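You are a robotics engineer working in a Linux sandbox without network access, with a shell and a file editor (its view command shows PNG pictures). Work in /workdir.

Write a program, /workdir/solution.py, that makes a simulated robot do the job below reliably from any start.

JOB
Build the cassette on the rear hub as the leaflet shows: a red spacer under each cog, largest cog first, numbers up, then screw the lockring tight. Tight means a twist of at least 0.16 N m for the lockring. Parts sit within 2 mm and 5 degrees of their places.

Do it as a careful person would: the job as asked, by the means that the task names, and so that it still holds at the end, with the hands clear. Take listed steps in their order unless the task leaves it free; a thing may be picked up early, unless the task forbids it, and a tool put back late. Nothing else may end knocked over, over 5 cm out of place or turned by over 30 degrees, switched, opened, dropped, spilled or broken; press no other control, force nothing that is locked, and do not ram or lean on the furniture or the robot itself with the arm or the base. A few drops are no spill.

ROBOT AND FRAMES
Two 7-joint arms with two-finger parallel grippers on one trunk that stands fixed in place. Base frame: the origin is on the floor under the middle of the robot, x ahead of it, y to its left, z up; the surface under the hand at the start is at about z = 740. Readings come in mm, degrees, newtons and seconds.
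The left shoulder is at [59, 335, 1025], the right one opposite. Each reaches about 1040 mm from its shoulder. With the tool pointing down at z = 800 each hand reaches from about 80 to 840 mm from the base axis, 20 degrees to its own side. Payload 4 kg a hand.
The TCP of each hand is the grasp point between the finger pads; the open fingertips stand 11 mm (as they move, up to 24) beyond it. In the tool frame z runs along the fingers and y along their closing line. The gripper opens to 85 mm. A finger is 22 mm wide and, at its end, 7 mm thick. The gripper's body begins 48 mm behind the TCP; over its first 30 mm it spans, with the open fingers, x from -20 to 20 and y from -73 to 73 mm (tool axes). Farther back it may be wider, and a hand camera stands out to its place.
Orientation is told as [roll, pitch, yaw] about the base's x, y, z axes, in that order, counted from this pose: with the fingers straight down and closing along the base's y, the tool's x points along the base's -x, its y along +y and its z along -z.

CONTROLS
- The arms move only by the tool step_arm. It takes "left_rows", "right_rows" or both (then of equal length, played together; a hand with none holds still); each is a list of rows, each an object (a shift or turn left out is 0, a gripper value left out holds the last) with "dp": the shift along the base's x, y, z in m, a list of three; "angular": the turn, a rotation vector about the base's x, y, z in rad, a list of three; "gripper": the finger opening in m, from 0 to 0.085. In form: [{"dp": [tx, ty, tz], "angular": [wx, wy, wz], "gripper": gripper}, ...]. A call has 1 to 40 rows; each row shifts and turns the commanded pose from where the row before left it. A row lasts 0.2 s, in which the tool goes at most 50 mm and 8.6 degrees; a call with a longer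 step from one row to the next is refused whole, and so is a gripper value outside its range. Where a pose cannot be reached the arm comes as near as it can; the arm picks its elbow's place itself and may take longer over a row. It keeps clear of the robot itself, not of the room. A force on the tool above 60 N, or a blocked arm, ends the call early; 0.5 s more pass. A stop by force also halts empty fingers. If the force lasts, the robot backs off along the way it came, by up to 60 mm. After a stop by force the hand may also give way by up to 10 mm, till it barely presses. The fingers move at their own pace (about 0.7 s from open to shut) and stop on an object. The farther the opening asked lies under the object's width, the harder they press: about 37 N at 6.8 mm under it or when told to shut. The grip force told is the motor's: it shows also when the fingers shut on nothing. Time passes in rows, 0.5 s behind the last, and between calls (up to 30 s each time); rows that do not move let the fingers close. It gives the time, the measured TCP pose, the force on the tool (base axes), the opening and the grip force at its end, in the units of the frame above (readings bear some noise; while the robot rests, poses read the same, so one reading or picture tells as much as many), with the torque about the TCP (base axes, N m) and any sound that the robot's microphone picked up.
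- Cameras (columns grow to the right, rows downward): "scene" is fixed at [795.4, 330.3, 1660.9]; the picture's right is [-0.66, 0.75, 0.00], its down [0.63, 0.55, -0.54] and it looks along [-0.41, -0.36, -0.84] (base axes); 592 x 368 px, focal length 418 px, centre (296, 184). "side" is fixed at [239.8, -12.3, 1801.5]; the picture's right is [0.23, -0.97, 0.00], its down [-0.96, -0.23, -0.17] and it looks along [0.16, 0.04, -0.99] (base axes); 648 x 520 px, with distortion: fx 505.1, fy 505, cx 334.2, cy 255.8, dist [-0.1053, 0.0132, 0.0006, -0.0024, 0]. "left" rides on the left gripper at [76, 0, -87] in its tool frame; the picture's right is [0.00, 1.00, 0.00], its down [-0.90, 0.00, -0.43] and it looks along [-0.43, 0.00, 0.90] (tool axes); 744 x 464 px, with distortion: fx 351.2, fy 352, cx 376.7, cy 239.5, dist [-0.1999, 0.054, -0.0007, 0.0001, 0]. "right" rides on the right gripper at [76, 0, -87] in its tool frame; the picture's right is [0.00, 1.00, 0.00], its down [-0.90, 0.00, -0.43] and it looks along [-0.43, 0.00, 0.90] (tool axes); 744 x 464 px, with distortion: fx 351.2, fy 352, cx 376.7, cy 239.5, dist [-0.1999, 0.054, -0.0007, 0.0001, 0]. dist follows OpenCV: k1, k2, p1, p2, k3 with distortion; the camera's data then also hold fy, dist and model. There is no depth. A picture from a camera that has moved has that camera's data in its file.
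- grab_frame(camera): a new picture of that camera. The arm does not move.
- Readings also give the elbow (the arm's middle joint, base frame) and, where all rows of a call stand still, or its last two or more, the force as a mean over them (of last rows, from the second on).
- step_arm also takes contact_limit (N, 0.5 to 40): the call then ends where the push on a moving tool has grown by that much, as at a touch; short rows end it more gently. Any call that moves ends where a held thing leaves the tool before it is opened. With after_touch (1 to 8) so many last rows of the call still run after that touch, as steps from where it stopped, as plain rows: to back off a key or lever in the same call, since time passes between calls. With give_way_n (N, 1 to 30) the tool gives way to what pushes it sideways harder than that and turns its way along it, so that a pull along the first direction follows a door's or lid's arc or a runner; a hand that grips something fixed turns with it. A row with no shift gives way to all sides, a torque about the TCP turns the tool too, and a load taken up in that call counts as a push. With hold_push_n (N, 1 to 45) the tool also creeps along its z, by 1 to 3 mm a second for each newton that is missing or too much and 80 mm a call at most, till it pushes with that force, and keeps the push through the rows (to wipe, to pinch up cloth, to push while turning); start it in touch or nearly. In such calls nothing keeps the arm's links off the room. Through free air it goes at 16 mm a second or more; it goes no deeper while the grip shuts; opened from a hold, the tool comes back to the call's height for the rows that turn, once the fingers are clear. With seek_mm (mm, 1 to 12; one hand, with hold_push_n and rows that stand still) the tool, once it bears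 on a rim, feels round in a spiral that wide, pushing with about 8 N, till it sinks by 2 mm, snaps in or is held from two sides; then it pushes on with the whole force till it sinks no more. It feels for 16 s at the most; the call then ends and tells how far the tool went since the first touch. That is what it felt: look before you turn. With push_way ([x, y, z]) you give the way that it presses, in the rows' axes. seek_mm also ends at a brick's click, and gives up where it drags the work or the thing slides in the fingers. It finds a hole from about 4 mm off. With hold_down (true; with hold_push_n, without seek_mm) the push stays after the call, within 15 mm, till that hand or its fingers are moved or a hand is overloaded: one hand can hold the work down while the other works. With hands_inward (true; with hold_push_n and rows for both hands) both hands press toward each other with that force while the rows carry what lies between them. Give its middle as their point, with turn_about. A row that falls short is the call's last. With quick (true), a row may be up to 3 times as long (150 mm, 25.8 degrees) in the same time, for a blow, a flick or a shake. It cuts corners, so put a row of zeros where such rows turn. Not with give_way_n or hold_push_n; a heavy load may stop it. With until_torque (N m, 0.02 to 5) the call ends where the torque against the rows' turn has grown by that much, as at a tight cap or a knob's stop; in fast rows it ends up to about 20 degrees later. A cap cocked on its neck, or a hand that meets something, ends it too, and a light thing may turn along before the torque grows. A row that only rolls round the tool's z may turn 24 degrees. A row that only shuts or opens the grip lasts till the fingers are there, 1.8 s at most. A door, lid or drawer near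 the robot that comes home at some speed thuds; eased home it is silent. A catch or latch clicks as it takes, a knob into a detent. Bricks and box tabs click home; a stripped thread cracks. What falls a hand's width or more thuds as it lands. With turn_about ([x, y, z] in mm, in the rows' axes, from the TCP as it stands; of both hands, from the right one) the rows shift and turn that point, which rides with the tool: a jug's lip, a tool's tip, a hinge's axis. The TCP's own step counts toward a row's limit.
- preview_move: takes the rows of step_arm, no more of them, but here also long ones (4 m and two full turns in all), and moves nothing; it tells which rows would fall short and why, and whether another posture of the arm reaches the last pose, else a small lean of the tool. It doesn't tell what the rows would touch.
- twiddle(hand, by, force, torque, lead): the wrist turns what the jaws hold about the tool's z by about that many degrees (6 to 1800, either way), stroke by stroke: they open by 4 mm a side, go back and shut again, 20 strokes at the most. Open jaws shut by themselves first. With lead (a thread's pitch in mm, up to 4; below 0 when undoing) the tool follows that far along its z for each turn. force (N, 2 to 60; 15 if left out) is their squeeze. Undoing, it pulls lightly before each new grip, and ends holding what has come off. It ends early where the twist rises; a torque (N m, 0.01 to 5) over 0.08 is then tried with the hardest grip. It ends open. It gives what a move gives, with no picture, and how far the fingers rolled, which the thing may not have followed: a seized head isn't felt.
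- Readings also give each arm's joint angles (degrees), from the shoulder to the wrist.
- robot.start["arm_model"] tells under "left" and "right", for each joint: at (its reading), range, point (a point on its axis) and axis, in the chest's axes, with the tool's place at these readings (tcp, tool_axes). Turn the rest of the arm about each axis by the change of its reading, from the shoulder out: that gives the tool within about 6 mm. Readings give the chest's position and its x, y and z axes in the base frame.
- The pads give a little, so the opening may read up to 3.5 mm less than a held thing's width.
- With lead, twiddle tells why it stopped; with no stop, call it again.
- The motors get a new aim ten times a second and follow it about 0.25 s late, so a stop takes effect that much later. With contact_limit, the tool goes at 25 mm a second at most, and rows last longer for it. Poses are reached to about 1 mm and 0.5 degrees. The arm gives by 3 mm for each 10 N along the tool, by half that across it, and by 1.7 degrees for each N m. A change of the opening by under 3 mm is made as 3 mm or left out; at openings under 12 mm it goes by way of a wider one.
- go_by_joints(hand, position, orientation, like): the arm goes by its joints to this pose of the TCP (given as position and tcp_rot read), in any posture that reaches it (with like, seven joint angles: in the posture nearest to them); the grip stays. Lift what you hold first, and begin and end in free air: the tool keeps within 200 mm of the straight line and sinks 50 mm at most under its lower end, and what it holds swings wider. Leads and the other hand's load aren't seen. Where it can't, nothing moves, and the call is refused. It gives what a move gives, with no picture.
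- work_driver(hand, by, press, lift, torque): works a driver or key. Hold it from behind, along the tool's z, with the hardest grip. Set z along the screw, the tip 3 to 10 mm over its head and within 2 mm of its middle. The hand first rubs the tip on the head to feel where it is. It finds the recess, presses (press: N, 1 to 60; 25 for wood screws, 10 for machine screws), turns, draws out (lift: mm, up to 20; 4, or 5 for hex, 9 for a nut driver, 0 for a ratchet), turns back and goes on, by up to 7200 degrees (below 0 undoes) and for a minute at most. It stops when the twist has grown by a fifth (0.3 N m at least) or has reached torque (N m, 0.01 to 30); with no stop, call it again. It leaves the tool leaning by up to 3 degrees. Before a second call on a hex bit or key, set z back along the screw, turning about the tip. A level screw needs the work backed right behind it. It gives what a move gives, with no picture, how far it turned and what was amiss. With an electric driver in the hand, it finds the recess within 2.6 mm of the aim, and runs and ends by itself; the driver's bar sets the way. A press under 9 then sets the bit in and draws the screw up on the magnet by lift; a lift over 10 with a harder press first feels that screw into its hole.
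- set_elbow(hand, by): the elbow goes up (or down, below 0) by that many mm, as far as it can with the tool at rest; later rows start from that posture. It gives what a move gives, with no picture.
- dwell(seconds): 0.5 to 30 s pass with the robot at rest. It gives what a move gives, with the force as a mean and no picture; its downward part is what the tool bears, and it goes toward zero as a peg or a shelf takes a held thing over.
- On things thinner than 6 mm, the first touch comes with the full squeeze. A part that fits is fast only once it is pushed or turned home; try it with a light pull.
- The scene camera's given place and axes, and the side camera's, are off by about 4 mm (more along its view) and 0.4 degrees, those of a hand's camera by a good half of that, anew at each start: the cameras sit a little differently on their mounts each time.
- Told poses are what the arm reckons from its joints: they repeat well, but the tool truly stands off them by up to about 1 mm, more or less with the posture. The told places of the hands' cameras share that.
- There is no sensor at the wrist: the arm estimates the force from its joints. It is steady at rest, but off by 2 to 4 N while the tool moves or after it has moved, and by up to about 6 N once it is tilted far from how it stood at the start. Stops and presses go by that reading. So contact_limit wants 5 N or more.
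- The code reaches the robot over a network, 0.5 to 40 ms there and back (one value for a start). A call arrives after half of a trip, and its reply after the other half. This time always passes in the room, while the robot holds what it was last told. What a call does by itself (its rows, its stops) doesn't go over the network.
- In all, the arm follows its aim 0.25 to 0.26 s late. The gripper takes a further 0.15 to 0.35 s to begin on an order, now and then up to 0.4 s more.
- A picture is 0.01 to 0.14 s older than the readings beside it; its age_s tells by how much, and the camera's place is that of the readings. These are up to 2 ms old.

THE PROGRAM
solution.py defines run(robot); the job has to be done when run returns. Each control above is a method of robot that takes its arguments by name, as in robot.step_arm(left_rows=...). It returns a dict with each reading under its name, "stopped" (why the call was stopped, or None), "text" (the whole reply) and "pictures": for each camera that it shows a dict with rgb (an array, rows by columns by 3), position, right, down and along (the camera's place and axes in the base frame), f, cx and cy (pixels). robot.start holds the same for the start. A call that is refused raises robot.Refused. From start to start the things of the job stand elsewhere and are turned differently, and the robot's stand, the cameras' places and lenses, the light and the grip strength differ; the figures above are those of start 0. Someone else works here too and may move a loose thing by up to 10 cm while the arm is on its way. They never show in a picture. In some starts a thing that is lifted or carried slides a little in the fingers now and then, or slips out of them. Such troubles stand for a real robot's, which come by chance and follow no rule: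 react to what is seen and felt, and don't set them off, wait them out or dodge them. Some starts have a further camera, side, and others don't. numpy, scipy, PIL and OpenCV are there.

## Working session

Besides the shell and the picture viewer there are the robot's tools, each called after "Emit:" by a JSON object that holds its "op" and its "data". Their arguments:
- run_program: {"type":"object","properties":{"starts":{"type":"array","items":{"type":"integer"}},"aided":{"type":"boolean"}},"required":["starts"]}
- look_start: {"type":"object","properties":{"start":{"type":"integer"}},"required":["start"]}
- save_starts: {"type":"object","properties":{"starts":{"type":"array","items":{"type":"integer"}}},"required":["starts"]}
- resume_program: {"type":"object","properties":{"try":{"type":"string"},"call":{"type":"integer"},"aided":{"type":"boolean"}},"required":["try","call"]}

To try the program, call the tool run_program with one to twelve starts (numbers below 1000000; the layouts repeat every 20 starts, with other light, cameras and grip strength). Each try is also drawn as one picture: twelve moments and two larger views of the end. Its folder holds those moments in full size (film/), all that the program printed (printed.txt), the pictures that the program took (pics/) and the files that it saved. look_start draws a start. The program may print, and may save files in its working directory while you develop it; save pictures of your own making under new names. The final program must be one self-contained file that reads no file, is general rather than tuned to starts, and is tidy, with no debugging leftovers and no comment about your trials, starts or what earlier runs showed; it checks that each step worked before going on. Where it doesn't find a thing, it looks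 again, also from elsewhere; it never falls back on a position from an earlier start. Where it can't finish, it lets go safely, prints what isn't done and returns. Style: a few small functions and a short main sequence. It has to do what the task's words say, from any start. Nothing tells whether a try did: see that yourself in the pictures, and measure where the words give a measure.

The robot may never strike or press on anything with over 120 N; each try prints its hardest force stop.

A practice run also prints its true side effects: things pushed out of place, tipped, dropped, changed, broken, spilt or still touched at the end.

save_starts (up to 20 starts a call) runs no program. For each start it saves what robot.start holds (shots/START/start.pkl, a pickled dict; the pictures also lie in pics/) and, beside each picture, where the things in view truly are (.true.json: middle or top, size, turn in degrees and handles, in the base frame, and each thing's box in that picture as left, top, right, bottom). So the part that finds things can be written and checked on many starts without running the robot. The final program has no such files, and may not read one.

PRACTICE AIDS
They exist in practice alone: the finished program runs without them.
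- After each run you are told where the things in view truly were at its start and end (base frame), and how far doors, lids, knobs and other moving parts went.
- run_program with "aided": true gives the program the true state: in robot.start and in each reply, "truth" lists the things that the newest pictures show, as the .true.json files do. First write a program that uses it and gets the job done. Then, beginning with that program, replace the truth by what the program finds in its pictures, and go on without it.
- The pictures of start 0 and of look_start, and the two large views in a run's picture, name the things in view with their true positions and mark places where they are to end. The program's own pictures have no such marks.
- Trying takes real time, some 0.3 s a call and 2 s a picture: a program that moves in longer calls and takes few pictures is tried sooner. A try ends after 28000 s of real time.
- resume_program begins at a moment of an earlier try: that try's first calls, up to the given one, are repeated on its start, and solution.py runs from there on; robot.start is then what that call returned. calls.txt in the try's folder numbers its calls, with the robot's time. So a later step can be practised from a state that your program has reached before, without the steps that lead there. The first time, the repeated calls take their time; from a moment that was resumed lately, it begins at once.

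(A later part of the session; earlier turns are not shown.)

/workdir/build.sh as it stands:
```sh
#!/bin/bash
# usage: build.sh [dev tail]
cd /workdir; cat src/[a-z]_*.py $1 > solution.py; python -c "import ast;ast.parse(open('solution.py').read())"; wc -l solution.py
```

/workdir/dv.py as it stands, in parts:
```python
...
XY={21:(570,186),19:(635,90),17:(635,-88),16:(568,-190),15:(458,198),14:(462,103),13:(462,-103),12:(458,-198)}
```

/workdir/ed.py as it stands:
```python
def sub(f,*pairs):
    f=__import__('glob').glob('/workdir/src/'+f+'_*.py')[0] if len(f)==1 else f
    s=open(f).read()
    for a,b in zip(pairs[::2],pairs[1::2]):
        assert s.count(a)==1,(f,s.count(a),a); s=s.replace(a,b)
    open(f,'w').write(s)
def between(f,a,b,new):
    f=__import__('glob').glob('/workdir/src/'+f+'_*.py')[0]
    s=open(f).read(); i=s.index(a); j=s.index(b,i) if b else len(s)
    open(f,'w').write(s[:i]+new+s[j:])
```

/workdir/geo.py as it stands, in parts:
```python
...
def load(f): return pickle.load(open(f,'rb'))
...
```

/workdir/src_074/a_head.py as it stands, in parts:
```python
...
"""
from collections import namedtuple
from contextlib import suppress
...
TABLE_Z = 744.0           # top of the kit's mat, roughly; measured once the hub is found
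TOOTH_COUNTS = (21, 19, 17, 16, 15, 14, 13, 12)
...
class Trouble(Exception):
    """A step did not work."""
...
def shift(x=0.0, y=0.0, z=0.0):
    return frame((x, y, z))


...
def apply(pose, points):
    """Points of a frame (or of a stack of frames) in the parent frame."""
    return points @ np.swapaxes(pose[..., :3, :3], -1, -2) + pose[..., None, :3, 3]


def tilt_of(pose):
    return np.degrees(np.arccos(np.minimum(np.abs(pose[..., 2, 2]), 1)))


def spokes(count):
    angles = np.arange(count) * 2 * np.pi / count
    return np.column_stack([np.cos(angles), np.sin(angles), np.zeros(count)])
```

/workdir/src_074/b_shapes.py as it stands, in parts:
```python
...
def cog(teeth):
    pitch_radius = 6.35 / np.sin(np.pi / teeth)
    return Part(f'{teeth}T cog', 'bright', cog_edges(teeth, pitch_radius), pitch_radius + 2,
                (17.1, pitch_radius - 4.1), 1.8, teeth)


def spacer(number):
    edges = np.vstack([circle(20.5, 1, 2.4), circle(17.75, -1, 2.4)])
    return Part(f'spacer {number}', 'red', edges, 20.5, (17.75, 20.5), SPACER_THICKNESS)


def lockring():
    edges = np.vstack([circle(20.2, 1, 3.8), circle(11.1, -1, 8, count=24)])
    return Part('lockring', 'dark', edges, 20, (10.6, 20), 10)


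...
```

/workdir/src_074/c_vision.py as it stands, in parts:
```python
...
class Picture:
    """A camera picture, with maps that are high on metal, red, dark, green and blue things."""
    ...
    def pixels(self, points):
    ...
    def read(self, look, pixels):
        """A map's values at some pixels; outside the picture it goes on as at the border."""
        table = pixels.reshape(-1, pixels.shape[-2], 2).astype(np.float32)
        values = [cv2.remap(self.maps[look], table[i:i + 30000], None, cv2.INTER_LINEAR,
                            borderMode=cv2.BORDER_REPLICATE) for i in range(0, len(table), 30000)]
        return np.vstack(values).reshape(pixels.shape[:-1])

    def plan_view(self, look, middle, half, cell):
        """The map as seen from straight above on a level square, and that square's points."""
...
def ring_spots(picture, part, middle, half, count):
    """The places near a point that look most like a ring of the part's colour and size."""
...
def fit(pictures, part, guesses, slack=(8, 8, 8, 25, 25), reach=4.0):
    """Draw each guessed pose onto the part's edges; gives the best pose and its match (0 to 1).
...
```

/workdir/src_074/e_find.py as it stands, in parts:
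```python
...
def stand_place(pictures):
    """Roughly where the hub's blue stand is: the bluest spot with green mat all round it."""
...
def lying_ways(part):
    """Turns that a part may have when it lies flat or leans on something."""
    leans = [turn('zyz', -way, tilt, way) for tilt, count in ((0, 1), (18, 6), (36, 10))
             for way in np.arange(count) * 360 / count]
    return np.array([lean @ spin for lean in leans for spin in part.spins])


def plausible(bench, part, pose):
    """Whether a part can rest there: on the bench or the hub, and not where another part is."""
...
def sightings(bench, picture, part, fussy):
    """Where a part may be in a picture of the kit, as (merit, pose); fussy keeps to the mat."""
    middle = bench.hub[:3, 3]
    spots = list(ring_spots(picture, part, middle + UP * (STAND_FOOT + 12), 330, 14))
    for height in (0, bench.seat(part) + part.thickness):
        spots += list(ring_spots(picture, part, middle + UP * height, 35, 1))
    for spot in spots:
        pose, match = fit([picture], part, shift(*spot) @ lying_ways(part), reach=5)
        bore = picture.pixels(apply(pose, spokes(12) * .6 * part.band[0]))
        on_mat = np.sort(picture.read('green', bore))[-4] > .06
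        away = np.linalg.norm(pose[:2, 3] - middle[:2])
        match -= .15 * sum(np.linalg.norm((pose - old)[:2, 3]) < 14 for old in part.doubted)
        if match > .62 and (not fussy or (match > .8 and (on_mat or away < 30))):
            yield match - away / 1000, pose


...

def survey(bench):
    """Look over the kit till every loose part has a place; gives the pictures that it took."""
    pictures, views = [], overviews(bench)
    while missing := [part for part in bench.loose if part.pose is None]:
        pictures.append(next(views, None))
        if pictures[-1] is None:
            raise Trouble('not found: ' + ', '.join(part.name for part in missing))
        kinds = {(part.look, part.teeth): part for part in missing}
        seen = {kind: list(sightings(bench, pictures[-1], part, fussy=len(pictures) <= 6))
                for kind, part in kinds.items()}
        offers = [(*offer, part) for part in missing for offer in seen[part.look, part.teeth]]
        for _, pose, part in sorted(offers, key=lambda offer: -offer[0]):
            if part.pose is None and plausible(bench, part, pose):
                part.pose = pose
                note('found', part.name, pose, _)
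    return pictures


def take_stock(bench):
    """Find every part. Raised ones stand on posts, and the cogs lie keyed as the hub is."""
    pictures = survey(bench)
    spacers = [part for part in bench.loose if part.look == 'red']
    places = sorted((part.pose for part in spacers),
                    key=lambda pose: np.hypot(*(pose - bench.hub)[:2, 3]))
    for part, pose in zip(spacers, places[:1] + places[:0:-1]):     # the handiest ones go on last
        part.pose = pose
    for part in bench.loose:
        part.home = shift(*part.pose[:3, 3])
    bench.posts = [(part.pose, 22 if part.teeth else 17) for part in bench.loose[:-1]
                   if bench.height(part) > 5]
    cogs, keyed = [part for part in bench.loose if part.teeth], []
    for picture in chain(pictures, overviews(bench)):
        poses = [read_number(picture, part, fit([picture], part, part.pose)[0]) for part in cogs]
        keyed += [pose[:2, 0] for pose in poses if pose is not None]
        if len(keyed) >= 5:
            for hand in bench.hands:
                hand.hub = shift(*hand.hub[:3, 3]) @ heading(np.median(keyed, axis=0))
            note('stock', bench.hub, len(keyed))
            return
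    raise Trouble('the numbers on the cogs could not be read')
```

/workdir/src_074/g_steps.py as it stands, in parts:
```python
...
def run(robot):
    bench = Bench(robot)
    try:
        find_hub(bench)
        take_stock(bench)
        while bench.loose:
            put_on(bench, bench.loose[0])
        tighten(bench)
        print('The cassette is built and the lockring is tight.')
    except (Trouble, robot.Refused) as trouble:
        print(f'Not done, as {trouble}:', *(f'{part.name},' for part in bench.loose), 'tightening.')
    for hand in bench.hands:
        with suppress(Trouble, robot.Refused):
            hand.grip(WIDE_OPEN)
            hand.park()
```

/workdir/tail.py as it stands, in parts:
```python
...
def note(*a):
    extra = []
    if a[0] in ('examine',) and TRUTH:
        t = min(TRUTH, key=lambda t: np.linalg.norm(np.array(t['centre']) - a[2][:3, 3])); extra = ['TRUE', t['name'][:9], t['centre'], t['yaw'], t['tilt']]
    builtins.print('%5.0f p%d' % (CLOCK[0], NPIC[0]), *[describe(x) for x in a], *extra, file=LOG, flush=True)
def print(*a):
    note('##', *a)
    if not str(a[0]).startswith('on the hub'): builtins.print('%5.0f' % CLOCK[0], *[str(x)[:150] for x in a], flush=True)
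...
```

View /workdir/v/a.png

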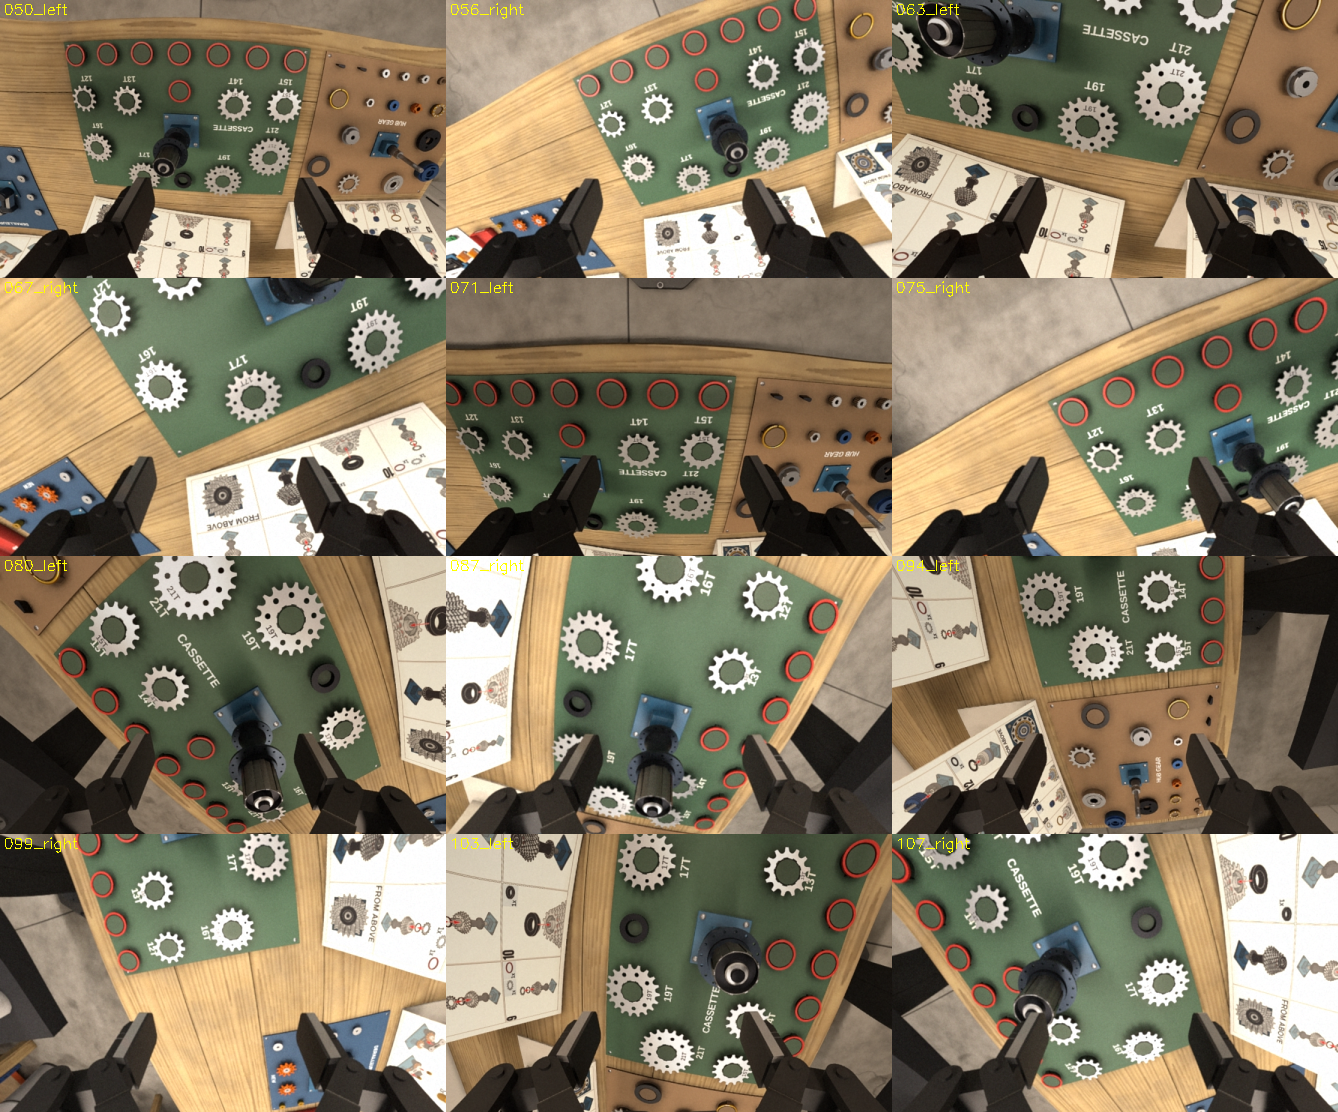

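```bash
cd /workdir; cat > t30.py <<'E'
exec(open('dv.py').read())
d=sys.argv[1]; hubxy=list(map(float,sys.argv[2:4]))
files=[f for f in sorted(glob.glob(d+'/pics/*.png'),key=lambda f:int(f.split('/')[-1].split('_')[0])) if not f.split('/')[-1].startswith('000_')][12:24]
def shot(f):
    j=json.load(open(f[:-4]+'.json')); j={k:np.array(v) if isinstance(v,list) else v for k,v in j.items()}; j['rgb']=cv2.imread(f)[:,:,::-1].copy(); return j
class B(Bench):
    def __init__(s):
        s.loose = [part for k, teeth in enumerate(TOOTH_COUNTS) for part in (spacer(k + 1), cog(teeth))] + [lockring()]
        s.built=[]; s.posts=[]
    hub=shift(*hubxy,894)
b=B()
for f in files[:4]:
    p=Picture(shot(f)); print(f)
    for part in b.loose:
        if part.teeth:
            print('  ',part.name,[(round(float(m),2),np.round(q[:3,3]-[*hubxy,0]).tolist(),round(float(tilt_of(q)))) for m,q in sightings(b,p,part,True)])
E
python t30.py runs/075_start3273 625 -100
```

```text
runs/075_start3273/pics/050_left.png
   21T cog [(0.81, [47.0, 184.0, 763.0], 0)]
   19T cog [(0.85, [111.0, 88.0, 764.0], 0), (0.85, [111.0, 88.0, 763.0], 0)]
   17T cog [(0.64, [46.0, -190.0, 760.0], 4)]
   16T cog [(0.8, [44.0, -191.0, 762.0], 1)]
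   15T cog [(0.6, [49.0, -194.0, 756.0], 6)]
   14T cog [(0.88, [-61.0, 101.0, 763.0], 0)]
   13T cog []
   12T cog []
runs/075_start3273/pics/056_right.png
   21T cog [(0.81, [47.0, 184.0, 764.0], 0), (0.81, [47.0, 184.0, 764.0], 0)]
   19T cog [(0.84, [111.0, 87.0, 765.0], 0), (0.84, [111.0, 87.0, 765.0], 0)]
   17T cog [(0.85, [110.0, -90.0, 765.0], 0)]
   16T cog [(0.6, [-65.0, 199.0, 763.0], 6), (0.8, [44.0, -191.0, 764.0], 1)]
   15T cog [(0.79, [-65.0, 196.0, 764.0], 1)]
   14T cog [(0.88, [-61.0, 101.0, 764.0], 1)]
   13T cog [(0.88, [-62.0, -104.0, 766.0], 1)]
   12T cog []
runs/075_start3273/pics/063_left.png
   21T cog [(0.81, [47.0, 185.0, 762.0], 0)]
   19T cog [(0.86, [112.0, 89.0, 762.0], 0), (0.86, [112.0, 89.0, 762.0], 0)]
   17T cog []
   16T cog []
   15T cog []
   14T cog []
   13T cog []
   12T cog []
runs/075_start3273/pics/067_right.png
   21T cog []
   19T cog [(0.86, [112.0, 88.0, 764.0], 0), (0.86, [112.0, 88.0, 764.0], 0)]
   17T cog [(0.86, [111.0, -90.0, 763.0], 0)]
   16T cog []
   15T cog []
   14T cog []
   13T cog []
   12T cog []
```

```bash
cd /workdir; nproc; cat > t31.py <<'E'
exec(open('dv.py').read())
import os
from multiprocessing import Pool
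cv2.setNumThreads(1)
OFF={k:np.array([v[0]-525,v[1]]) for k,v in XY.items()}
def shot(f):
    j=json.load(open(f[:-4]+'.json')); j={k:np.array(v) if isinstance(v,list) else v for k,v in j.items()}; j['rgb']=cv2.imread(f)[:,:,::-1].copy(); return j
HUBS={0:(525,0),1:(575,50),2:(625,50),3:(475,-50),4:(425,-50),5:(575,50),6:(425,50),7:(525,100),8:(475,50),9:(525,0),10:(625,-50),11:(425,-100),12:(425,-50),13:(625,-100),14:(475,0),15:(575,50),16:(575,0),17:(525,-50),18:(575,-50),19:(525,50)}
def job(d):
    st=int(d.split('start')[-1]); hub=np.array(HUBS[st%20])
    files=[f for f in sorted(glob.glob(d+'/pics/*.png'),key=lambda f:int(f.split('/')[-1].split('_')[0])) if not f.split('/')[-1].startswith('000_')][12:14]
    out=[]
    for f in files:
        s=shot(f)
        if s['position'][2]<1080: continue
        p=Picture(s)
        for t in TOOTH_COUNTS:
            part=cog(t)
            spots=ring_spots(p,part,np.r_[hub,756],330,14)
            for t2 in TOOTH_COUNTS:
                if abs(t2-t)>2: continue
                dist=np.linalg.norm(spots[:,:2]-hub-OFF[t2],axis=1)
                if dist.min()>16:
                    out.append((f,t,t2,-1,0,0,0)); continue
                pose,m=fit([p],part,shift(*spots[dist.argmin()])@lying_ways(part),reach=5)
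                bore=p.pixels(apply(pose,spokes(12)*.6*part.band[0]))
                out.append((f,t,t2,int(dist.argmin()),float(m),float(np.sort(p.read('green',bore))[-4]),float(tilt_of(pose))))
    return out
if __name__=='__main__':
    ds=[d for d in sorted(glob.glob('runs/0[67]*')) if d[5:8] in ('060','061','064','068','074','075')]
    with Pool(os.cpu_count()) as P: r=sum(P.map(job,ds),[])
    pickle.dump(r,open('surv.pkl','wb')); print(len(r))
E
OMP_NUM_THREADS=1 OPENBLAS_NUM_THREADS=1 timeout 570 python t31.py
```

```text
2
3780
```

```bash
cd /workdir; cat > t32.py <<'E'
import pickle,numpy as np,collections
r=pickle.load(open('surv.pkl','rb'))
for side in ('left','right'):
  for t in (21,19,17,16,15,14,13,12):
    own=[x for x in r if x[1]==t==x[2] and side in x[0]]
    oth=[x for x in r if x[1]==t!=x[2] and side in x[0] and x[3]>=0]
    m=np.array([x[4] for x in own if x[3]>=0]); mo=np.array([x[4] for x in oth])
    print(side,t,len(own),'nospot',sum(x[3]<0 for x in own),'low',int((m<=.8).sum()),'nogreen',sum(x[3]>=0 and x[4]>.8 and x[5]<=.06 for x in own),'own pct',np.round(np.percentile(m,[0,10,50]),2),'other pct',np.round(np.percentile(mo,[50,90,100]),2),'n>.8',int((mo>.8).sum()))
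print([ (x[0][5:22],x[1],x[3],round(x[4],2),round(x[5],2)) for x in r if x[1]==x[2] and '3273' in x[0]])
print(np.percentile([x[5] for x in r if x[1]==x[2] and x[4]>.9],[0,1,5,25,50]))
E
python t32.py
```

```text
left 21 69 nospot 0 low 0 nogreen 0 own pct [1. 1. 1.] other pct [0.76 0.77 0.79] n>.8 0
left 19 69 nospot 0 low 0 nogreen 0 own pct [0.96 0.98 0.99] other pct [0.69 0.76 0.79] n>.8 0
left 17 69 nospot 4 low 34 nogreen 0 own pct [0.49 0.6  0.78] other pct [0.75 0.83 0.85] n>.8 68
left 16 69 nospot 0 low 0 nogreen 0 own pct [0.99 1.   1.  ] other pct [0.74 0.78 0.8 ] n>.8 1
left 15 69 nospot 0 low 0 nogreen 10 own pct [1. 1. 1.] other pct [0.74 0.81 0.86] n>.8 39
left 14 69 nospot 0 low 0 nogreen 4 own pct [1. 1. 1.] other pct [0.75 0.79 0.82] n>.8 12
left 13 69 nospot 0 low 0 nogreen 5 own pct [1. 1. 1.] other pct [0.7  0.81 0.83] n>.8 45
left 12 69 nospot 0 low 0 nogreen 5 own pct [1. 1. 1.] other pct [0.61 0.75 0.8 ] n>.8 0
right 21 57 nospot 0 low 0 nogreen 0 own pct [0.99 1.   1.  ] other pct [0.64 0.76 0.78] n>.8 0
right 19 57 nospot 0 low 31 nogreen 0 own pct [0.4  0.63 0.77] other pct [0.74 0.77 0.79] n>.8 0
right 17 57 nospot 0 low 1 nogreen 0 own pct [0.78 0.98 0.99] other pct [0.79 0.81 0.84] n>.8 34
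right 16 57 nospot 0 low 0 nogreen 1 own pct [0.97 1.   1.  ] other pct [0.77 0.83 0.89] n>.8 55
right 15 57 nospot 0 low 0 nogreen 5 own pct [1. 1. 1.] other pct [0.73 0.78 0.83] n>.8 3
right 14 57 nospot 0 low 0 nogreen 8 own pct [1. 1. 1.] other pct [0.74 0.79 0.87] n>.8 9
right 13 57 nospot 0 low 0 nogreen 4 own pct [1. 1. 1.] other pct [0.73 0.77 0.85] n>.8 1
right 12 57 nospot 0 low 0 nogreen 11 own pct [1. 1. 1.] other pct [0.65 0.72 0.79] n>.8 0
[('075_start3273/pic', 21, 0, 1.0, 0.09), ('075_start3273/pic', 19, 5, 0.99, 0.09), ('075_start3273/pic', 17, 7, 0.74, 0.07), ('075_start3273/pic', 16, 3, 1.0, 0.06), ('075_start3273/pic', 15, 0, 1.0, 0.06), ('075_start3273/pic', 14, 2, 1.0, 0.07), ('075_start3273/pic', 13, 0, 1.0, 0.05), ('075_start3273/pic', 12, 1, 1.0, 0.05), ('075_start3273/pic', 21, 0, 1.0, 0.09), ('075_start3273/pic', 19, 5, 0.98, 0.1), ('075_start3273/pic', 17, 6, 0.99, 0.1), ('075_start3273/pic', 16, 2, 1.0, 0.09), ('075_start3273/pic', 15, 0, 1.0, 0.08), ('075_start3273/pic', 14, 1, 1.0, 0.08), ('075_start3273/pic', 13, 3, 1.0, 0.07), ('075_start3273/pic', 12, 3, 1.0, 0.05)]
[0.0187807  0.04389806 0.05869136 0.08448555 0.10092887]
```

```bash
cd /workdir; cat > t33.py <<'E'
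exec(open('t31.py').read().split('def job')[0])
def job(d):
    st=int(d.split('start')[-1]); hub=np.array(HUBS[st%20]); out=[]
    ps=[]
    for f in sorted(glob.glob(d+'/pics/000_*.png')):
        p=Picture(shot(f)); ps.append(p)
        g,grid=p.plan_view('green',np.r_[hub+[-10,0],744],130,4)
        b,grid=p.plan_view('blue',np.r_[hub,748],30,4)
        out.append((f.split('_')[-1][:2],round(float(np.percentile(g,70)),2),round(float(np.percentile(b,70)),2)))
    score=0
    for picture in ps:
        (green, grid), (blue, _) = (picture.plan_view(look, np.array([550, 0, TABLE_Z]), 500, 4) for look in ('green', 'blue'))
        score = score + (cv2.blur((blue > .15) * 1.0, (19, 19)) * cv2.blur((green > .08) * 1.0, (55, 55)) ** 2)
    far=np.linalg.norm(grid[...,:2]-hub,axis=-1)>70
    return st,out,round(float(score[~far].max()),3),round(float(score[far].max()),3),np.round(stand_place(ps)[:2]-hub).tolist()
if __name__=='__main__':
    ds={int(d.split('start')[-1]):d for d in sorted(glob.glob('runs/0*'))+glob.glob('shots/*x') if glob.glob(d+'/pics/000_scene.png') and d[5:8] in ('039','054','060','061','064','068','074','075')}
    with Pool(2) as P: r=P.map(job,ds.values())
    for x in sorted(r,key=lambda x:x[2])[:15]: print(x)
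    print(len(r))
E
OMP_NUM_THREADS=1 python t33.py; ls shots | wc -l; ls shots | head -80 | tr '\n' ' '; ls shots/$(ls shots | head -1) shots/$(ls shots | head -1)/pics
```

```text
(316, [('le', 0.16, 0.28), ('ri', 0.12, 0.21), ('sc', 0.05, 0.12), ('si', 0.11, 0.11)], 0.436, 0.065, [-13.0, 0.0])
(407, [('le', 0.13, 0.23), ('ri', 0.12, 0.19), ('sc', 0.1, 0.12), ('si', 0.14, 0.2)], 0.466, 0.08, [-7.0, 0.0])
(4063, [('le', 0.13, 0.15), ('ri', 0.14, 0.23), ('sc', 0.11, 0.19), ('si', 0.12, 0.17)], 0.47, 0.067, [-13.0, 2.0])
(307, [('le', 0.13, 0.19), ('ri', 0.13, 0.25), ('sc', 0.1, 0.15), ('si', 0.12, 0.16)], 0.476, 0.082, [-11.0, -4.0])
(3231, [('le', 0.12, 0.13), ('ri', 0.14, 0.2), ('sc', 0.13, 0.2), ('si', 0.16, 0.19)], 0.493, 0.091, [-11.0, 0.0])
(3294, [('le', 0.13, 0.21), ('ri', 0.13, 0.2), ('sc', 0.11, 0.2), ('si', 0.1, 0.13)], 0.507, 0.082, [-13.0, 0.0])
(311, [('le', 0.12, 0.23), ('ri', 0.12, 0.21), ('sc', 0.12, 0.22), ('si', 0.12, 0.16)], 0.526, 0.1, [-3.0, -12.0])
(3147, [('le', 0.13, 0.23), ('ri', 0.12, 0.18), ('sc', 0.12, 0.21), ('si', 0.12, 0.13)], 0.542, 0.091, [-11.0, 0.0])
(1751, [('le', 0.13, 0.18), ('ri', 0.11, 0.21), ('sc', 0.13, 0.21), ('si', 0.12, 0.2)], 0.555, 0.083, [-7.0, -4.0])
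(3189, [('le', 0.12, 0.2), ('ri', 0.12, 0.21), ('sc', 0.1, 0.18), ('si', 0.11, 0.19)], 0.558, 0.082, [-3.0, 0.0])
(410, [('le', 0.16, 0.25), ('ri', 0.15, 0.23), ('sc', 0.13, 0.19), ('si', 0.13, 0.11)], 0.571, 0.077, [-11.0, 2.0])
(2926, [('le', 0.13, 0.21), ('ri', 0.15, 0.19), ('sc', 0.14, 0.22), ('si', 0.13, 0.19)], 0.576, 0.085, [-3.0, -2.0])
(403, [('le', 0.13, 0.21), ('ri', 0.16, 0.25), ('sc', 0.14, 0.24), ('si', 0.12, 0.19)], 0.585, 0.116, [-13.0, -2.0])
(3126, [('le', 0.16, 0.19), ('ri', 0.14, 0.18), ('sc', 0.13, 0.2), ('si', 0.13, 0.14)], 0.602, 0.092, [-11.0, -2.0])
(408, [('le', 0.13, 0.22), ('ri', 0.09, 0.2), ('sc', 0.11, 0.2), ('si', 0.13, 0.18)], 0.612, 0.092, [-9.0, -6.0])
82
20
0 1 10 11 12 13 14 15 16 17 18 19 2 3 4 5 6 7 8 9 shots/0:
pics
start.pkl

shots/0/pics:
000_left.json
000_left.png
000_left.true.json
000_right.json
000_right.png
000_right.true.json
000_scene.json
000_scene.png
000_scene.true.json
000_side.json
000_side.png
000_side.true.json
```

```bash
cd /workdir; cat > t34.py <<'E'
exec(open('t31.py').read().split('def job')[0])
SP=[np.array([-151,y]) for y in (207,138,69,0,-69,-138,-207)]+[np.array([-83,0])]
def job(d):
    st=int(d.split('start')[-1]); hub=np.array(HUBS[st%20])
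    files=[f for f in sorted(glob.glob(d+'/pics/*.png'),key=lambda f:int(f.split('/')[-1].split('_')[0])) if not f.split('/')[-1].startswith('000_')][12:14]
    out=[]
    for f in files:
        s=shot(f)
        if s['position'][2]<1080: continue
        p=Picture(s)
        for part,true in ((spacer(1),SP),(lockring(),[np.array([117,0])]),(cog(12),[OFF[12]]),(cog(13),[OFF[13]])):
            for spot in ring_spots(p,part,np.r_[hub,756],330,14):
                pose,m=fit([p],part,shift(*spot)@lying_ways(part),reach=5)
                if m<.62: continue
                bore=p.pixels(apply(pose,spokes(12)*.6*part.band[0]))
                rel=pose[:2,3]-hub
                out.append((f,part.name,min(np.linalg.norm(rel-t) for t in true)<12,float(m),float(np.sort(p.read('green',bore))[-4]),np.round(rel).tolist(),float(pose[2,3])))
    return out
if __name__=='__main__':
    ds=[d for d in sorted(glob.glob('runs/0[67]*')) if d[5:8] in ('060','061','064','068','074','075')]
    with Pool(os.cpu_count()) as P: r=sum(P.map(job,ds),[])
    pickle.dump(r,open('surv2.pkl','wb')); print(len(r))
E
OMP_NUM_THREADS=1 OPENBLAS_NUM_THREADS=1 timeout 570 python t34.py; cat > t35.py <<'E'
import pickle,numpy as np,collections
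r=pickle.load(open('surv2.pkl','rb'))
for n in ('spacer 1','lockring','12T cog','13T cog'):
    T=[x for x in r if x[1]==n and x[2]]; F=[x for x in r if x[1]==n and not x[2] and x[3]>.8]
    print(n,len(T),'match',np.round(np.percentile([x[3] for x in T],[0,1,5,25,50]),2),'green',np.round(np.percentile([x[4] for x in T],[0,1,5,25,50]),3))
    G=collections.defaultdict(list)
    for x in F: G[tuple(np.round(np.array(x[5])/25)*25)].append((x[3],x[4]))
    for k,v in G.items(): v=np.array(v); print('   false',k,len(v),'match max',v[:,0].max().round(2),'green max',v[:,1].max().round(3))
E
python t35.py
```

```text
3082
spacer 1 1008 match [0.69 0.86 0.97 1.   1.  ] green [0.007 0.033 0.045 0.066 0.083]
lockring 44 match [0.87 0.87 0.91 0.96 1.  ] green [0.037 0.042 0.055 0.074 0.088]
   false (np.float64(75.0), np.float64(-25.0)) 40 match max 0.88 green max 0.024
   false (np.float64(275.0), np.float64(-25.0)) 4 match max 0.91 green max -0.004
   false (np.float64(75.0), np.float64(25.0)) 38 match max 0.87 green max 0.003
   false (np.float64(25.0), np.float64(-75.0)) 7 match max 0.99 green max 0.126
   false (np.float64(25.0), np.float64(75.0)) 19 match max 1.0 green max 0.121
   false (np.float64(75.0), np.float64(-50.0)) 17 match max 0.87 green max 0.013
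   false (np.float64(300.0), np.float64(50.0)) 6 match max 0.91 green max -0.02
   false (np.float64(300.0), np.float64(75.0)) 7 match max 0.91 green max -0.013
   false (np.float64(25.0), np.float64(-100.0)) 14 match max 1.0 green max 0.131
   false (np.float64(25.0), np.float64(100.0)) 10 match max 1.0 green max 0.122
   false (np.float64(300.0), np.float64(0.0)) 9 match max 0.9 green max -0.013
   false (np.float64(75.0), np.float64(50.0)) 5 match max 0.87 green max 0.003
   false (np.float64(250.0), np.float64(50.0)) 3 match max 0.92 green max -0.052
   false (np.float64(100.0), np.float64(-0.0)) 3 match max 0.89 green max 0.115
   false (np.float64(0.0), np.float64(100.0)) 1 match max 1.0 green max 0.104
   false (np.float64(50.0), np.float64(25.0)) 2 match max 0.85 green max -0.013
   false (np.float64(250.0), np.float64(75.0)) 3 match max 0.91 green max -0.003
   false (np.float64(0.0), np.float64(-100.0)) 8 match max 1.0 green max 0.133
   false (np.float64(275.0), np.float64(25.0)) 2 match max 0.91 green max -0.022
   false (np.float64(300.0), np.float64(25.0)) 7 match max 0.92 green max -0.007
   false (np.float64(275.0), np.float64(50.0)) 4 match max 0.9 green max -0.015
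   false (np.float64(275.0), np.float64(0.0)) 2 match max 0.91 green max -0.007
   false (np.float64(300.0), np.float64(-25.0)) 4 match max 0.9 green max -0.041
   false (np.float64(325.0), np.float64(75.0)) 2 match max 0.92 green max -0.071
   false (np.float64(0.0), np.float64(75.0)) 3 match max 1.0 green max 0.13
   false (np.float64(325.0), np.float64(0.0)) 1 match max 0.92 green max -0.054
   false (np.float64(50.0), np.float64(-25.0)) 1 match max 0.85 green max -0.042
   false (np.float64(250.0), np.float64(-0.0)) 1 match max 0.81 green max -0.04
   false (np.float64(275.0), np.float64(75.0)) 1 match max 0.86 green max -0.038
12T cog 126 match [1. 1. 1. 1. 1.] green [0.019 0.039 0.05  0.074 0.092]
13T cog 126 match [1. 1. 1. 1. 1.] green [0.03  0.042 0.055 0.078 0.094]
   false (np.float64(-75.0), np.float64(-200.0)) 41 match max 0.83 green max 0.135
   false (np.float64(-50.0), np.float64(-200.0)) 4 match max 0.81 green max 0.132
   false (np.float64(-75.0), np.float64(100.0)) 1 match max 0.85 green max 0.106
```

```bash
cd /workdir; grep -h -E "lockring|stock" runs/074_start3126/log.txt | cut -c1-170; for d in runs/074* runs/068*; do echo $d $(grep -h -E "found lockring|stock" $d/log.txt | cut -c1-60 | tr '\n' ' '); done; python - <<'E'
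import pickle,numpy as np
r=pickle.load(open('/workdir/surv2.pkl','rb'))
print([(x[0][5:20],x[0][-9:-4],x[5],round(x[6]),round(x[3],2)) for x in r if x[1]=='lockring' and not x[2] and x[3]>.8 and x[4]>.04][:30])
E
```

```text
   65 p13 found lockring [448.3, -47.6, 754.1]/[-1.9, 0.9, -0.1] 0.87
   90 p14 stock [424.6, 49.1, 894.6]/[0.0, 0.0, -0.4] 8
  721 p98 examine lockring [452.1, -47.2, 753.2]/[-0.0, -0.0, 0.1] 0.86 [0.8693050742149353, 0.7983266115188599]
  762 p100 ## on the hub: lockring
 1146 p100 ## The cassette is built and the lockring is tight.
runs/074_start3000 68 p13 found lockring [646.8, -0.4, 753.3]/[-2.3, -3.1, 0 93 p14 stock [525.5, 0.5, 894.8]/[0.0, 0.0, 0.0] 8 737 p96 found lockring [609.4, -7.6, 756.4]/[0.5, 1.2, -0.
runs/074_start3021 98 p15 found lockring [657.2, 54.5, 755.1]/[0.0, -0.1, -0 98 p15 stock [575.1, 50.7, 894.8]/[0.0, 0.0, 0.2] 8
runs/074_start3042 61 p13 found lockring [654.9, -32.4, 753.8]/[-4.7, 1.5, - 61 p13 stock [625.5, 50.4, 894.5]/[0.0, 0.0, 0.1] 8
runs/074_start3063 62 p13 found lockring [493.8, 24.2, 754.6]/[0.6, 1.0, -0. 87 p14 stock [475.2, -50.0, 894.8]/[0.0, 0.0, -0.3] 7
runs/074_start3084 68 p13 found lockring [441.0, 36.3, 754.3]/[-0.0, -0.1, 0 93 p14 stock [425.7, -50.5, 894.7]/[0.0, 0.0, 0.1] 7
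runs/074_start3105 65 p13 found lockring [696.7, 49.0, 752.9]/[-0.5, -1.5, - 65 p13 stock [575.2, 50.4, 895.0]/[0.0, 0.0, 0.0] 8
runs/074_start3126 65 p13 found lockring [448.3, -47.6, 754.1]/[-1.9, 0.9, - 90 p14 stock [424.6, 49.1, 894.6]/[0.0, 0.0, -0.4] 8
runs/074_start3147 74 p13 found lockring [543.0, 193.6, 755.9]/[0.0, -0.3, 0 122 p17 stock [524.9, 100.2, 895.2]/[0.0, 0.0, -0.0] 8
runs/074_start3168 71 p13 found lockring [595.6, 48.5, 753.2]/[-0.2, -1.6, - 99 p14 stock [475.4, 49.7, 894.6]/[0.0, 0.0, 0.1] 8
runs/074_start3189 61 p13 found lockring [547.2, -104.8, 755.7]/[-1.9, 1.4, 117 p19 stock [525.1, 0.8, 894.9]/[0.0, 0.0, 0.1] 8
runs/074_start3210 90 p14 found lockring [747.0, -50.0, 754.8]/[3.5, 0.3, 1. 123 p18 stock [625.3, -49.8, 894.5]/[0.0, 0.0, 0.2] 8
runs/074_start3231 72 p13 found lockring [441.1, -11.6, 754.7]/[0.2, 0.4, -0 100 p14 stock [424.7, -100.6, 894.7]/[0.0, 0.0, 0.2] 7
runs/068_start2712 68 p13 found lockring [544.7, -50.6, 753.6]/[-0.8, -1.1, 106 p17 stock [424.8, -50.1, 895.0]/[0.0, 0.0, 0.2] 8
runs/068_start2733 71 p13 found lockring [746.4, -99.6, 752.8]/[-0.7, -1.7, 94 p14 stock [625.7, -99.4, 895.0]/[0.0, 0.0, 0.2] 8
runs/068_start2754 91 p14 found lockring [565.4, -2.3, 747.1]/[9.9, 4.6, -2. 127 p19 stock [475.9, 1.0, 894.5]/[0.0, 0.0, 0.4] 8
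runs/068_start2775 70 p13 found lockring [582.4, -51.7, 755.1]/[-2.7, 1.2, 0 70 p13 stock [574.8, 50.3, 894.6]/[0.0, 0.0, -0.1] 8
runs/068_start2796 94 p15 found lockring [661.0, 0.0, 756.3]/[-0.8, -0.3, 0. 122 p19 stock [575.0, 0.7, 894.9]/[0.0, 0.0, 0.1] 8 920 p119 found lockring [661.2, -0.4, 756.3]/[-0.1, -0.3, 959 p125 found lockring [661.3, -0.4, 755.7]/[-0.8, 0.1, - 996 p131 found lockring [661.2, -0.8, 755.5]/[-0.2, -0.5,
runs/068_start2817 70 p13 found lockring [543.8, 37.1, 758.2]/[-0.1, 0.3, 0. 92 p14 stock [525.5, -49.9, 895.4]/[0.0, 0.0, 0.1] 8
runs/068_start2838 62 p13 found lockring [696.0, -49.8, 752.9]/[-0.4, -1.9, 83 p14 stock [575.0, -49.2, 895.1]/[0.0, 0.0, 0.3] 8
runs/068_start2859 72 p13 found lockring [538.0, -43.6, 756.2]/[-1.8, 1.4, 0 115 p17 stock [524.6, 50.4, 894.7]/[0.0, 0.0, 0.1] 8
runs/068_start2869 62 p13 found lockring [546.8, -106.8, 756.6]/[-1.8, 1.4, 86 p14 stock [524.9, -0.2, 895.4]/[0.0, 0.0, -0.1] 8
runs/068_start2882 64 p13 found lockring [654.4, -31.6, 753.4]/[-4.9, 1.6, - 64 p13 stock [624.7, 50.2, 894.2]/[0.0, 0.0, -0.1] 8
runs/068_start2904 68 p13 found lockring [439.1, 38.0, 753.6]/[-0.4, 0.9, 0. 92 p14 stock [424.1, -49.6, 894.4]/[0.0, 0.0, -0.2] 7
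runs/068_start2926 62 p13 found lockring [453.7, -47.2, 755.0]/[-1.9, 0.8, 0 86 p14 stock [426.7, 49.9, 895.3]/[0.0, 0.0, 0.1] 8
[('060_start402/pi', '_left', [28.0, -79.0], 753, 0.96), ('060_start403/pi', '_left', [15.0, 77.0], 754, 0.99), ('060_start403/pi', 'right', [15.0, 73.0], 753, 0.97), ('060_start404/pi', '_left', [17.0, 86.0], 754, 1.0), ('060_start404/pi', 'right', [15.0, 85.0], 754, 0.99), ('060_start406/pi', '_left', [29.0, -96.0], 755, 0.91), ('060_start407/pi', '_left', [14.0, 94.0], 754, 0.98), ('060_start407/pi', 'right', [18.0, 92.0], 755, 0.98), ('060_start414/pi', 'right', [92.0, -1.0], 745, 0.89), ('061_start409/pi', '_left', [20.0, -104.0], 752, 0.9), ('061_start409/pi', 'right', [22.0, -104.0], 752, 0.99), ('061_start411/pi', '_left', [13.0, 88.0], 753, 1.0), ('061_start411/pi', 'right', [11.0, 89.0], 754, 1.0), ('061_start415/pi', '_left', [5.0, -99.0], 755, 0.95), ('061_start417/pi', '_left', [17.0, 87.0], 756, 1.0), ('061_start417/pi', 'right', [20.0, 88.0], 755, 0.97), ('061_start419/pi', 'right', [11.0, -97.0], 757, 1.0), ('061_start422/pi', '_left', [31.0, -84.0], 753, 0.98), ('064_start1562/p', '_left', [30.0, -82.0], 753, 0.96), ('064_start1583/p', '_left', [17.0, 73.0], 752, 1.0), ('064_start1583/p', 'right', [16.0, 78.0], 757, 0.95), ('064_start1604/p', '_left', [17.0, 88.0], 753, 1.0), ('064_start1604/p', 'right', [16.0, 85.0], 755, 0.98), ('064_start1646/p', '_left', [27.0, -97.0], 753, 0.97), ('064_start1667/p', '_left', [17.0, 92.0], 754, 1.0), ('064_start1709/p', '_left', [24.0, -108.0], 755, 0.97), ('064_start1709/p', 'right', [23.0, -106.0], 756, 0.99), ('064_start1751/p', '_left', [15.0, 86.0], 752, 1.0), ('064_start1751/p', 'right', [13.0, 91.0], 754, 0.98), ('068_start2754/p', 'right', [88.0, -3.0], 747, 0.85)]
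```

```bash
cd /workdir; cat ed.py; cat > e.py <<'E'
from ed import *
sub('src/e_find.py',"[-4] > .06","[-4] > .03")
s=open('src/e_find.py').read()
a=s.index('def survey(bench):'); b=s.index('def take_stock')
print(s[a:b])
E
python e.py
```

```text
def sub(f,*pairs):
    f=__import__('glob').glob('/workdir/src/'+f+'_*.py')[0] if len(f)==1 else f
    s=open(f).read()
    for a,b in zip(pairs[::2],pairs[1::2]):
        assert s.count(a)==1,(f,s.count(a),a); s=s.replace(a,b)
    open(f,'w').write(s)
def between(f,a,b,new):
    f=__import__('glob').glob('/workdir/src/'+f+'_*.py')[0]
    s=open(f).read(); i=s.index(a); j=s.index(b,i) if b else len(s)
    open(f,'w').write(s[:i]+new+s[j:])
def survey(bench):
    """Look over the kit till every loose part has a place; gives the pictures that it took."""
    pictures, views = [], overviews(bench)
    while missing := [part for part in bench.loose if part.pose is None]:
        pictures.append(next(views, None))
        if pictures[-1] is None:
            raise Trouble('not found: ' + ', '.join(part.name for part in missing))
        kinds = {(part.look, part.teeth): part for part in missing}
        seen = {kind: list(sightings(bench, pictures[-1], part, fussy=len(pictures) <= 6))
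                for kind, part in kinds.items()}
        offers = [(*offer, part) for part in missing for offer in seen[part.look, part.teeth]]
        for _, pose, part in sorted(offers, key=lambda offer: -offer[0]):
            if part.pose is None and plausible(bench, part, pose):
                part.pose = pose
                note('found', part.name, pose, _)
    return pictures
```

```bash
cd /workdir; cat > e.py <<'E'
from ed import *
between('e','def survey(bench):','def take_stock','''def survey(bench):
    """Look over the kit till every loose part has a place; gives the pictures that it took.

    A cog half matches the next size, so the places are dealt out anew after each picture.
    """
    sought = [part for part in bench.loose if part.pose is None]
    pictures, views, seen = [], overviews(bench), defaultdict(list)
    while missing := [part for part in sought if part.pose is None]:
        pictures.append(next(views, None))
        if pictures[-1] is None:
            raise Trouble('not found: ' + ', '.join(part.name for part in missing))
        for kind, part in {(part.look, part.teeth): part for part in missing}.items():
            seen[kind] += sightings(bench, pictures[-1], part, fussy=len(pictures) <= 6)
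        offers = [(*offer, part) for part in sought for offer in seen[part.look, part.teeth]]
        for part in sought:
            part.pose = None
        for _, pose, part in sorted(offers, key=lambda offer: -offer[0]):
            if part.pose is None and plausible(bench, part, pose):
                part.pose = pose
                note('found', part.name, pose, _) if len(sought) < 3 or part.look == 'dark' else 0
    return pictures


''')
sub('a','from collections import namedtuple','from collections import defaultdict, namedtuple')
sub('g',"""        print(f'Not done, as {trouble}:', *(f'{part.name},' for part in bench.loose), 'tightening.')""",
"""        left = [part.name for part in bench.loose] + ['tightening']
        print(f'Stopped ({trouble}). Not done: {", ".join(left)}.')""")
E
python e.py; cat > t36.py <<'E'
exec(open('t31.py').read().split('def job')[0])
SP=[np.array([-151,y]) for y in (207,138,69,0,-69,-138,-207)]+[np.array([-83,0])]
class B(Bench):
    def __init__(s,hub):
        s.loose = [part for k, teeth in enumerate(TOOTH_COUNTS) for part in (spacer(k + 1), cog(teeth))] + [lockring()]
        s.built=[]; s.posts=[]; s.h=shift(*hub,894)
    hub=property(lambda s:s.h)
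def job(d):
    global overviews
    st=int(d.split('start')[-1]); hub=np.array(HUBS[st%20])
    files=[f for f in sorted(glob.glob(d+'/pics/*.png'),key=lambda f:int(f.split('/')[-1].split('_')[0])) if not f.split('/')[-1].startswith('000_')][12:20]
    overviews=lambda b:(Picture(shot(f)) for f in files)
    b=B(hub)
    try: n=len(survey(b))
    except Trouble as t: return d,str(t)
    bad=[p.name for p in b.loose[:-1] if min(np.linalg.norm(p.pose[:2,3]-hub-t) for t in ([OFF[p.teeth]] if p.teeth else SP))>9]
    return d[5:],n,bad,st%20,np.round(b.loose[-1].pose[:2,3]-hub).tolist()
if __name__=='__main__':
    ds=[d for d in sorted(glob.glob('runs/0[67]*')) if d[5:8] in ('061','064','074','075')]
    with Pool(os.cpu_count()) as P:
        for x in sorted(P.map(job,ds),key=lambda x:x[3] if len(x)>3 else -1): print(x)
E
OMP_NUM_THREADS=1 OPENBLAS_NUM_THREADS=1 timeout 570 python t36.py
```

```text
('064_start1520', 2, [], 0, [117.0, -3.0])
('074_start3000', 2, [], 0, [122.0, -1.0])
('075_start4000', 2, [], 0, [120.0, 1.0])
('064_start1541', 3, [], 1, [80.0, 5.0])
('074_start3021', 3, [], 1, [79.0, 8.0])
('075_start4021', 3, [], 1, [81.0, 2.0])
('061_start422', 1, [], 2, [31.0, -84.0])
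('064_start1562', 1, [], 2, [30.0, -82.0])
('074_start3042', 1, [], 2, [31.0, -85.0])
('075_start4042', 1, [], 2, [30.0, -82.0])
('064_start1583', 2, [], 3, [17.0, 73.0])
('074_start3063', 2, [], 3, [16.0, 71.0])
('075_start4063', 2, [], 3, [18.0, 77.0])
('064_start1604', 2, [], 4, [17.0, 88.0])
('074_start3084', 2, [], 4, [12.0, 85.0])
('064_start1625', 1, [], 5, [121.0, 0.0])
('074_start3105', 1, [], 5, [124.0, -3.0])
('064_start1646', 1, [], 6, [27.0, -97.0])
('074_start3126', 2, [], 6, [20.0, -96.0])
('064_start1667', 1, [], 7, [17.0, 92.0])
('074_start3147', 1, [], 7, [21.0, 94.0])
('064_start1688', 1, [], 8, [120.0, -4.0])
('074_start3168', 2, [], 8, [120.0, -3.0])
('061_start409', 2, [], 9, [20.0, -104.0])
('064_start1709', 1, [], 9, [24.0, -108.0])
('074_start3189', 1, [], 9, [25.0, -106.0])
('061_start410', 2, [], 10, [118.0, 2.0])
('064_start1730', 1, [], 10, [122.0, -0.0])
('074_start3210', 1, [], 10, [121.0, -1.0])
('061_start411', 2, [], 11, [13.0, 88.0])
('064_start1751', 2, [], 11, [15.0, 86.0])
('074_start3231', 2, [], 11, [19.0, 87.0])
('061_start412', 2, [], 12, [121.0, -3.0])
('075_start3252', 2, [], 12, [119.0, 2.0])
('061_start413', 2, [], 13, [121.0, -2.0])
('061_start433', 2, [], 13, [121.0, 2.0])
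('075_start3273', 2, [], 13, [122.0, -3.0])
('075_start3294', 2, [], 14, [89.0, -5.0])
('061_start415', 1, [], 15, [5.0, -99.0])
('075_start3315', 1, [], 15, [7.0, -102.0])
('061_start416', 3, [], 16, [89.0, 1.0])
('075_start3336', 3, [], 16, [86.0, 1.0])
('061_start417', 2, [], 17, [17.0, 87.0])
('075_start3357', 2, [], 17, [15.0, 84.0])
('061_start418', 2, [], 18, [117.0, -4.0])
('075_start3378', 2, [], 18, [121.0, -0.0])
('061_start419', 2, [], 19, [16.0, -99.0])
('075_start3399', 1, [], 19, [9.0, -91.0])
```

```bash
cd /workdir; ./build.sh dev.py
```

```text
1273 solution.py
```

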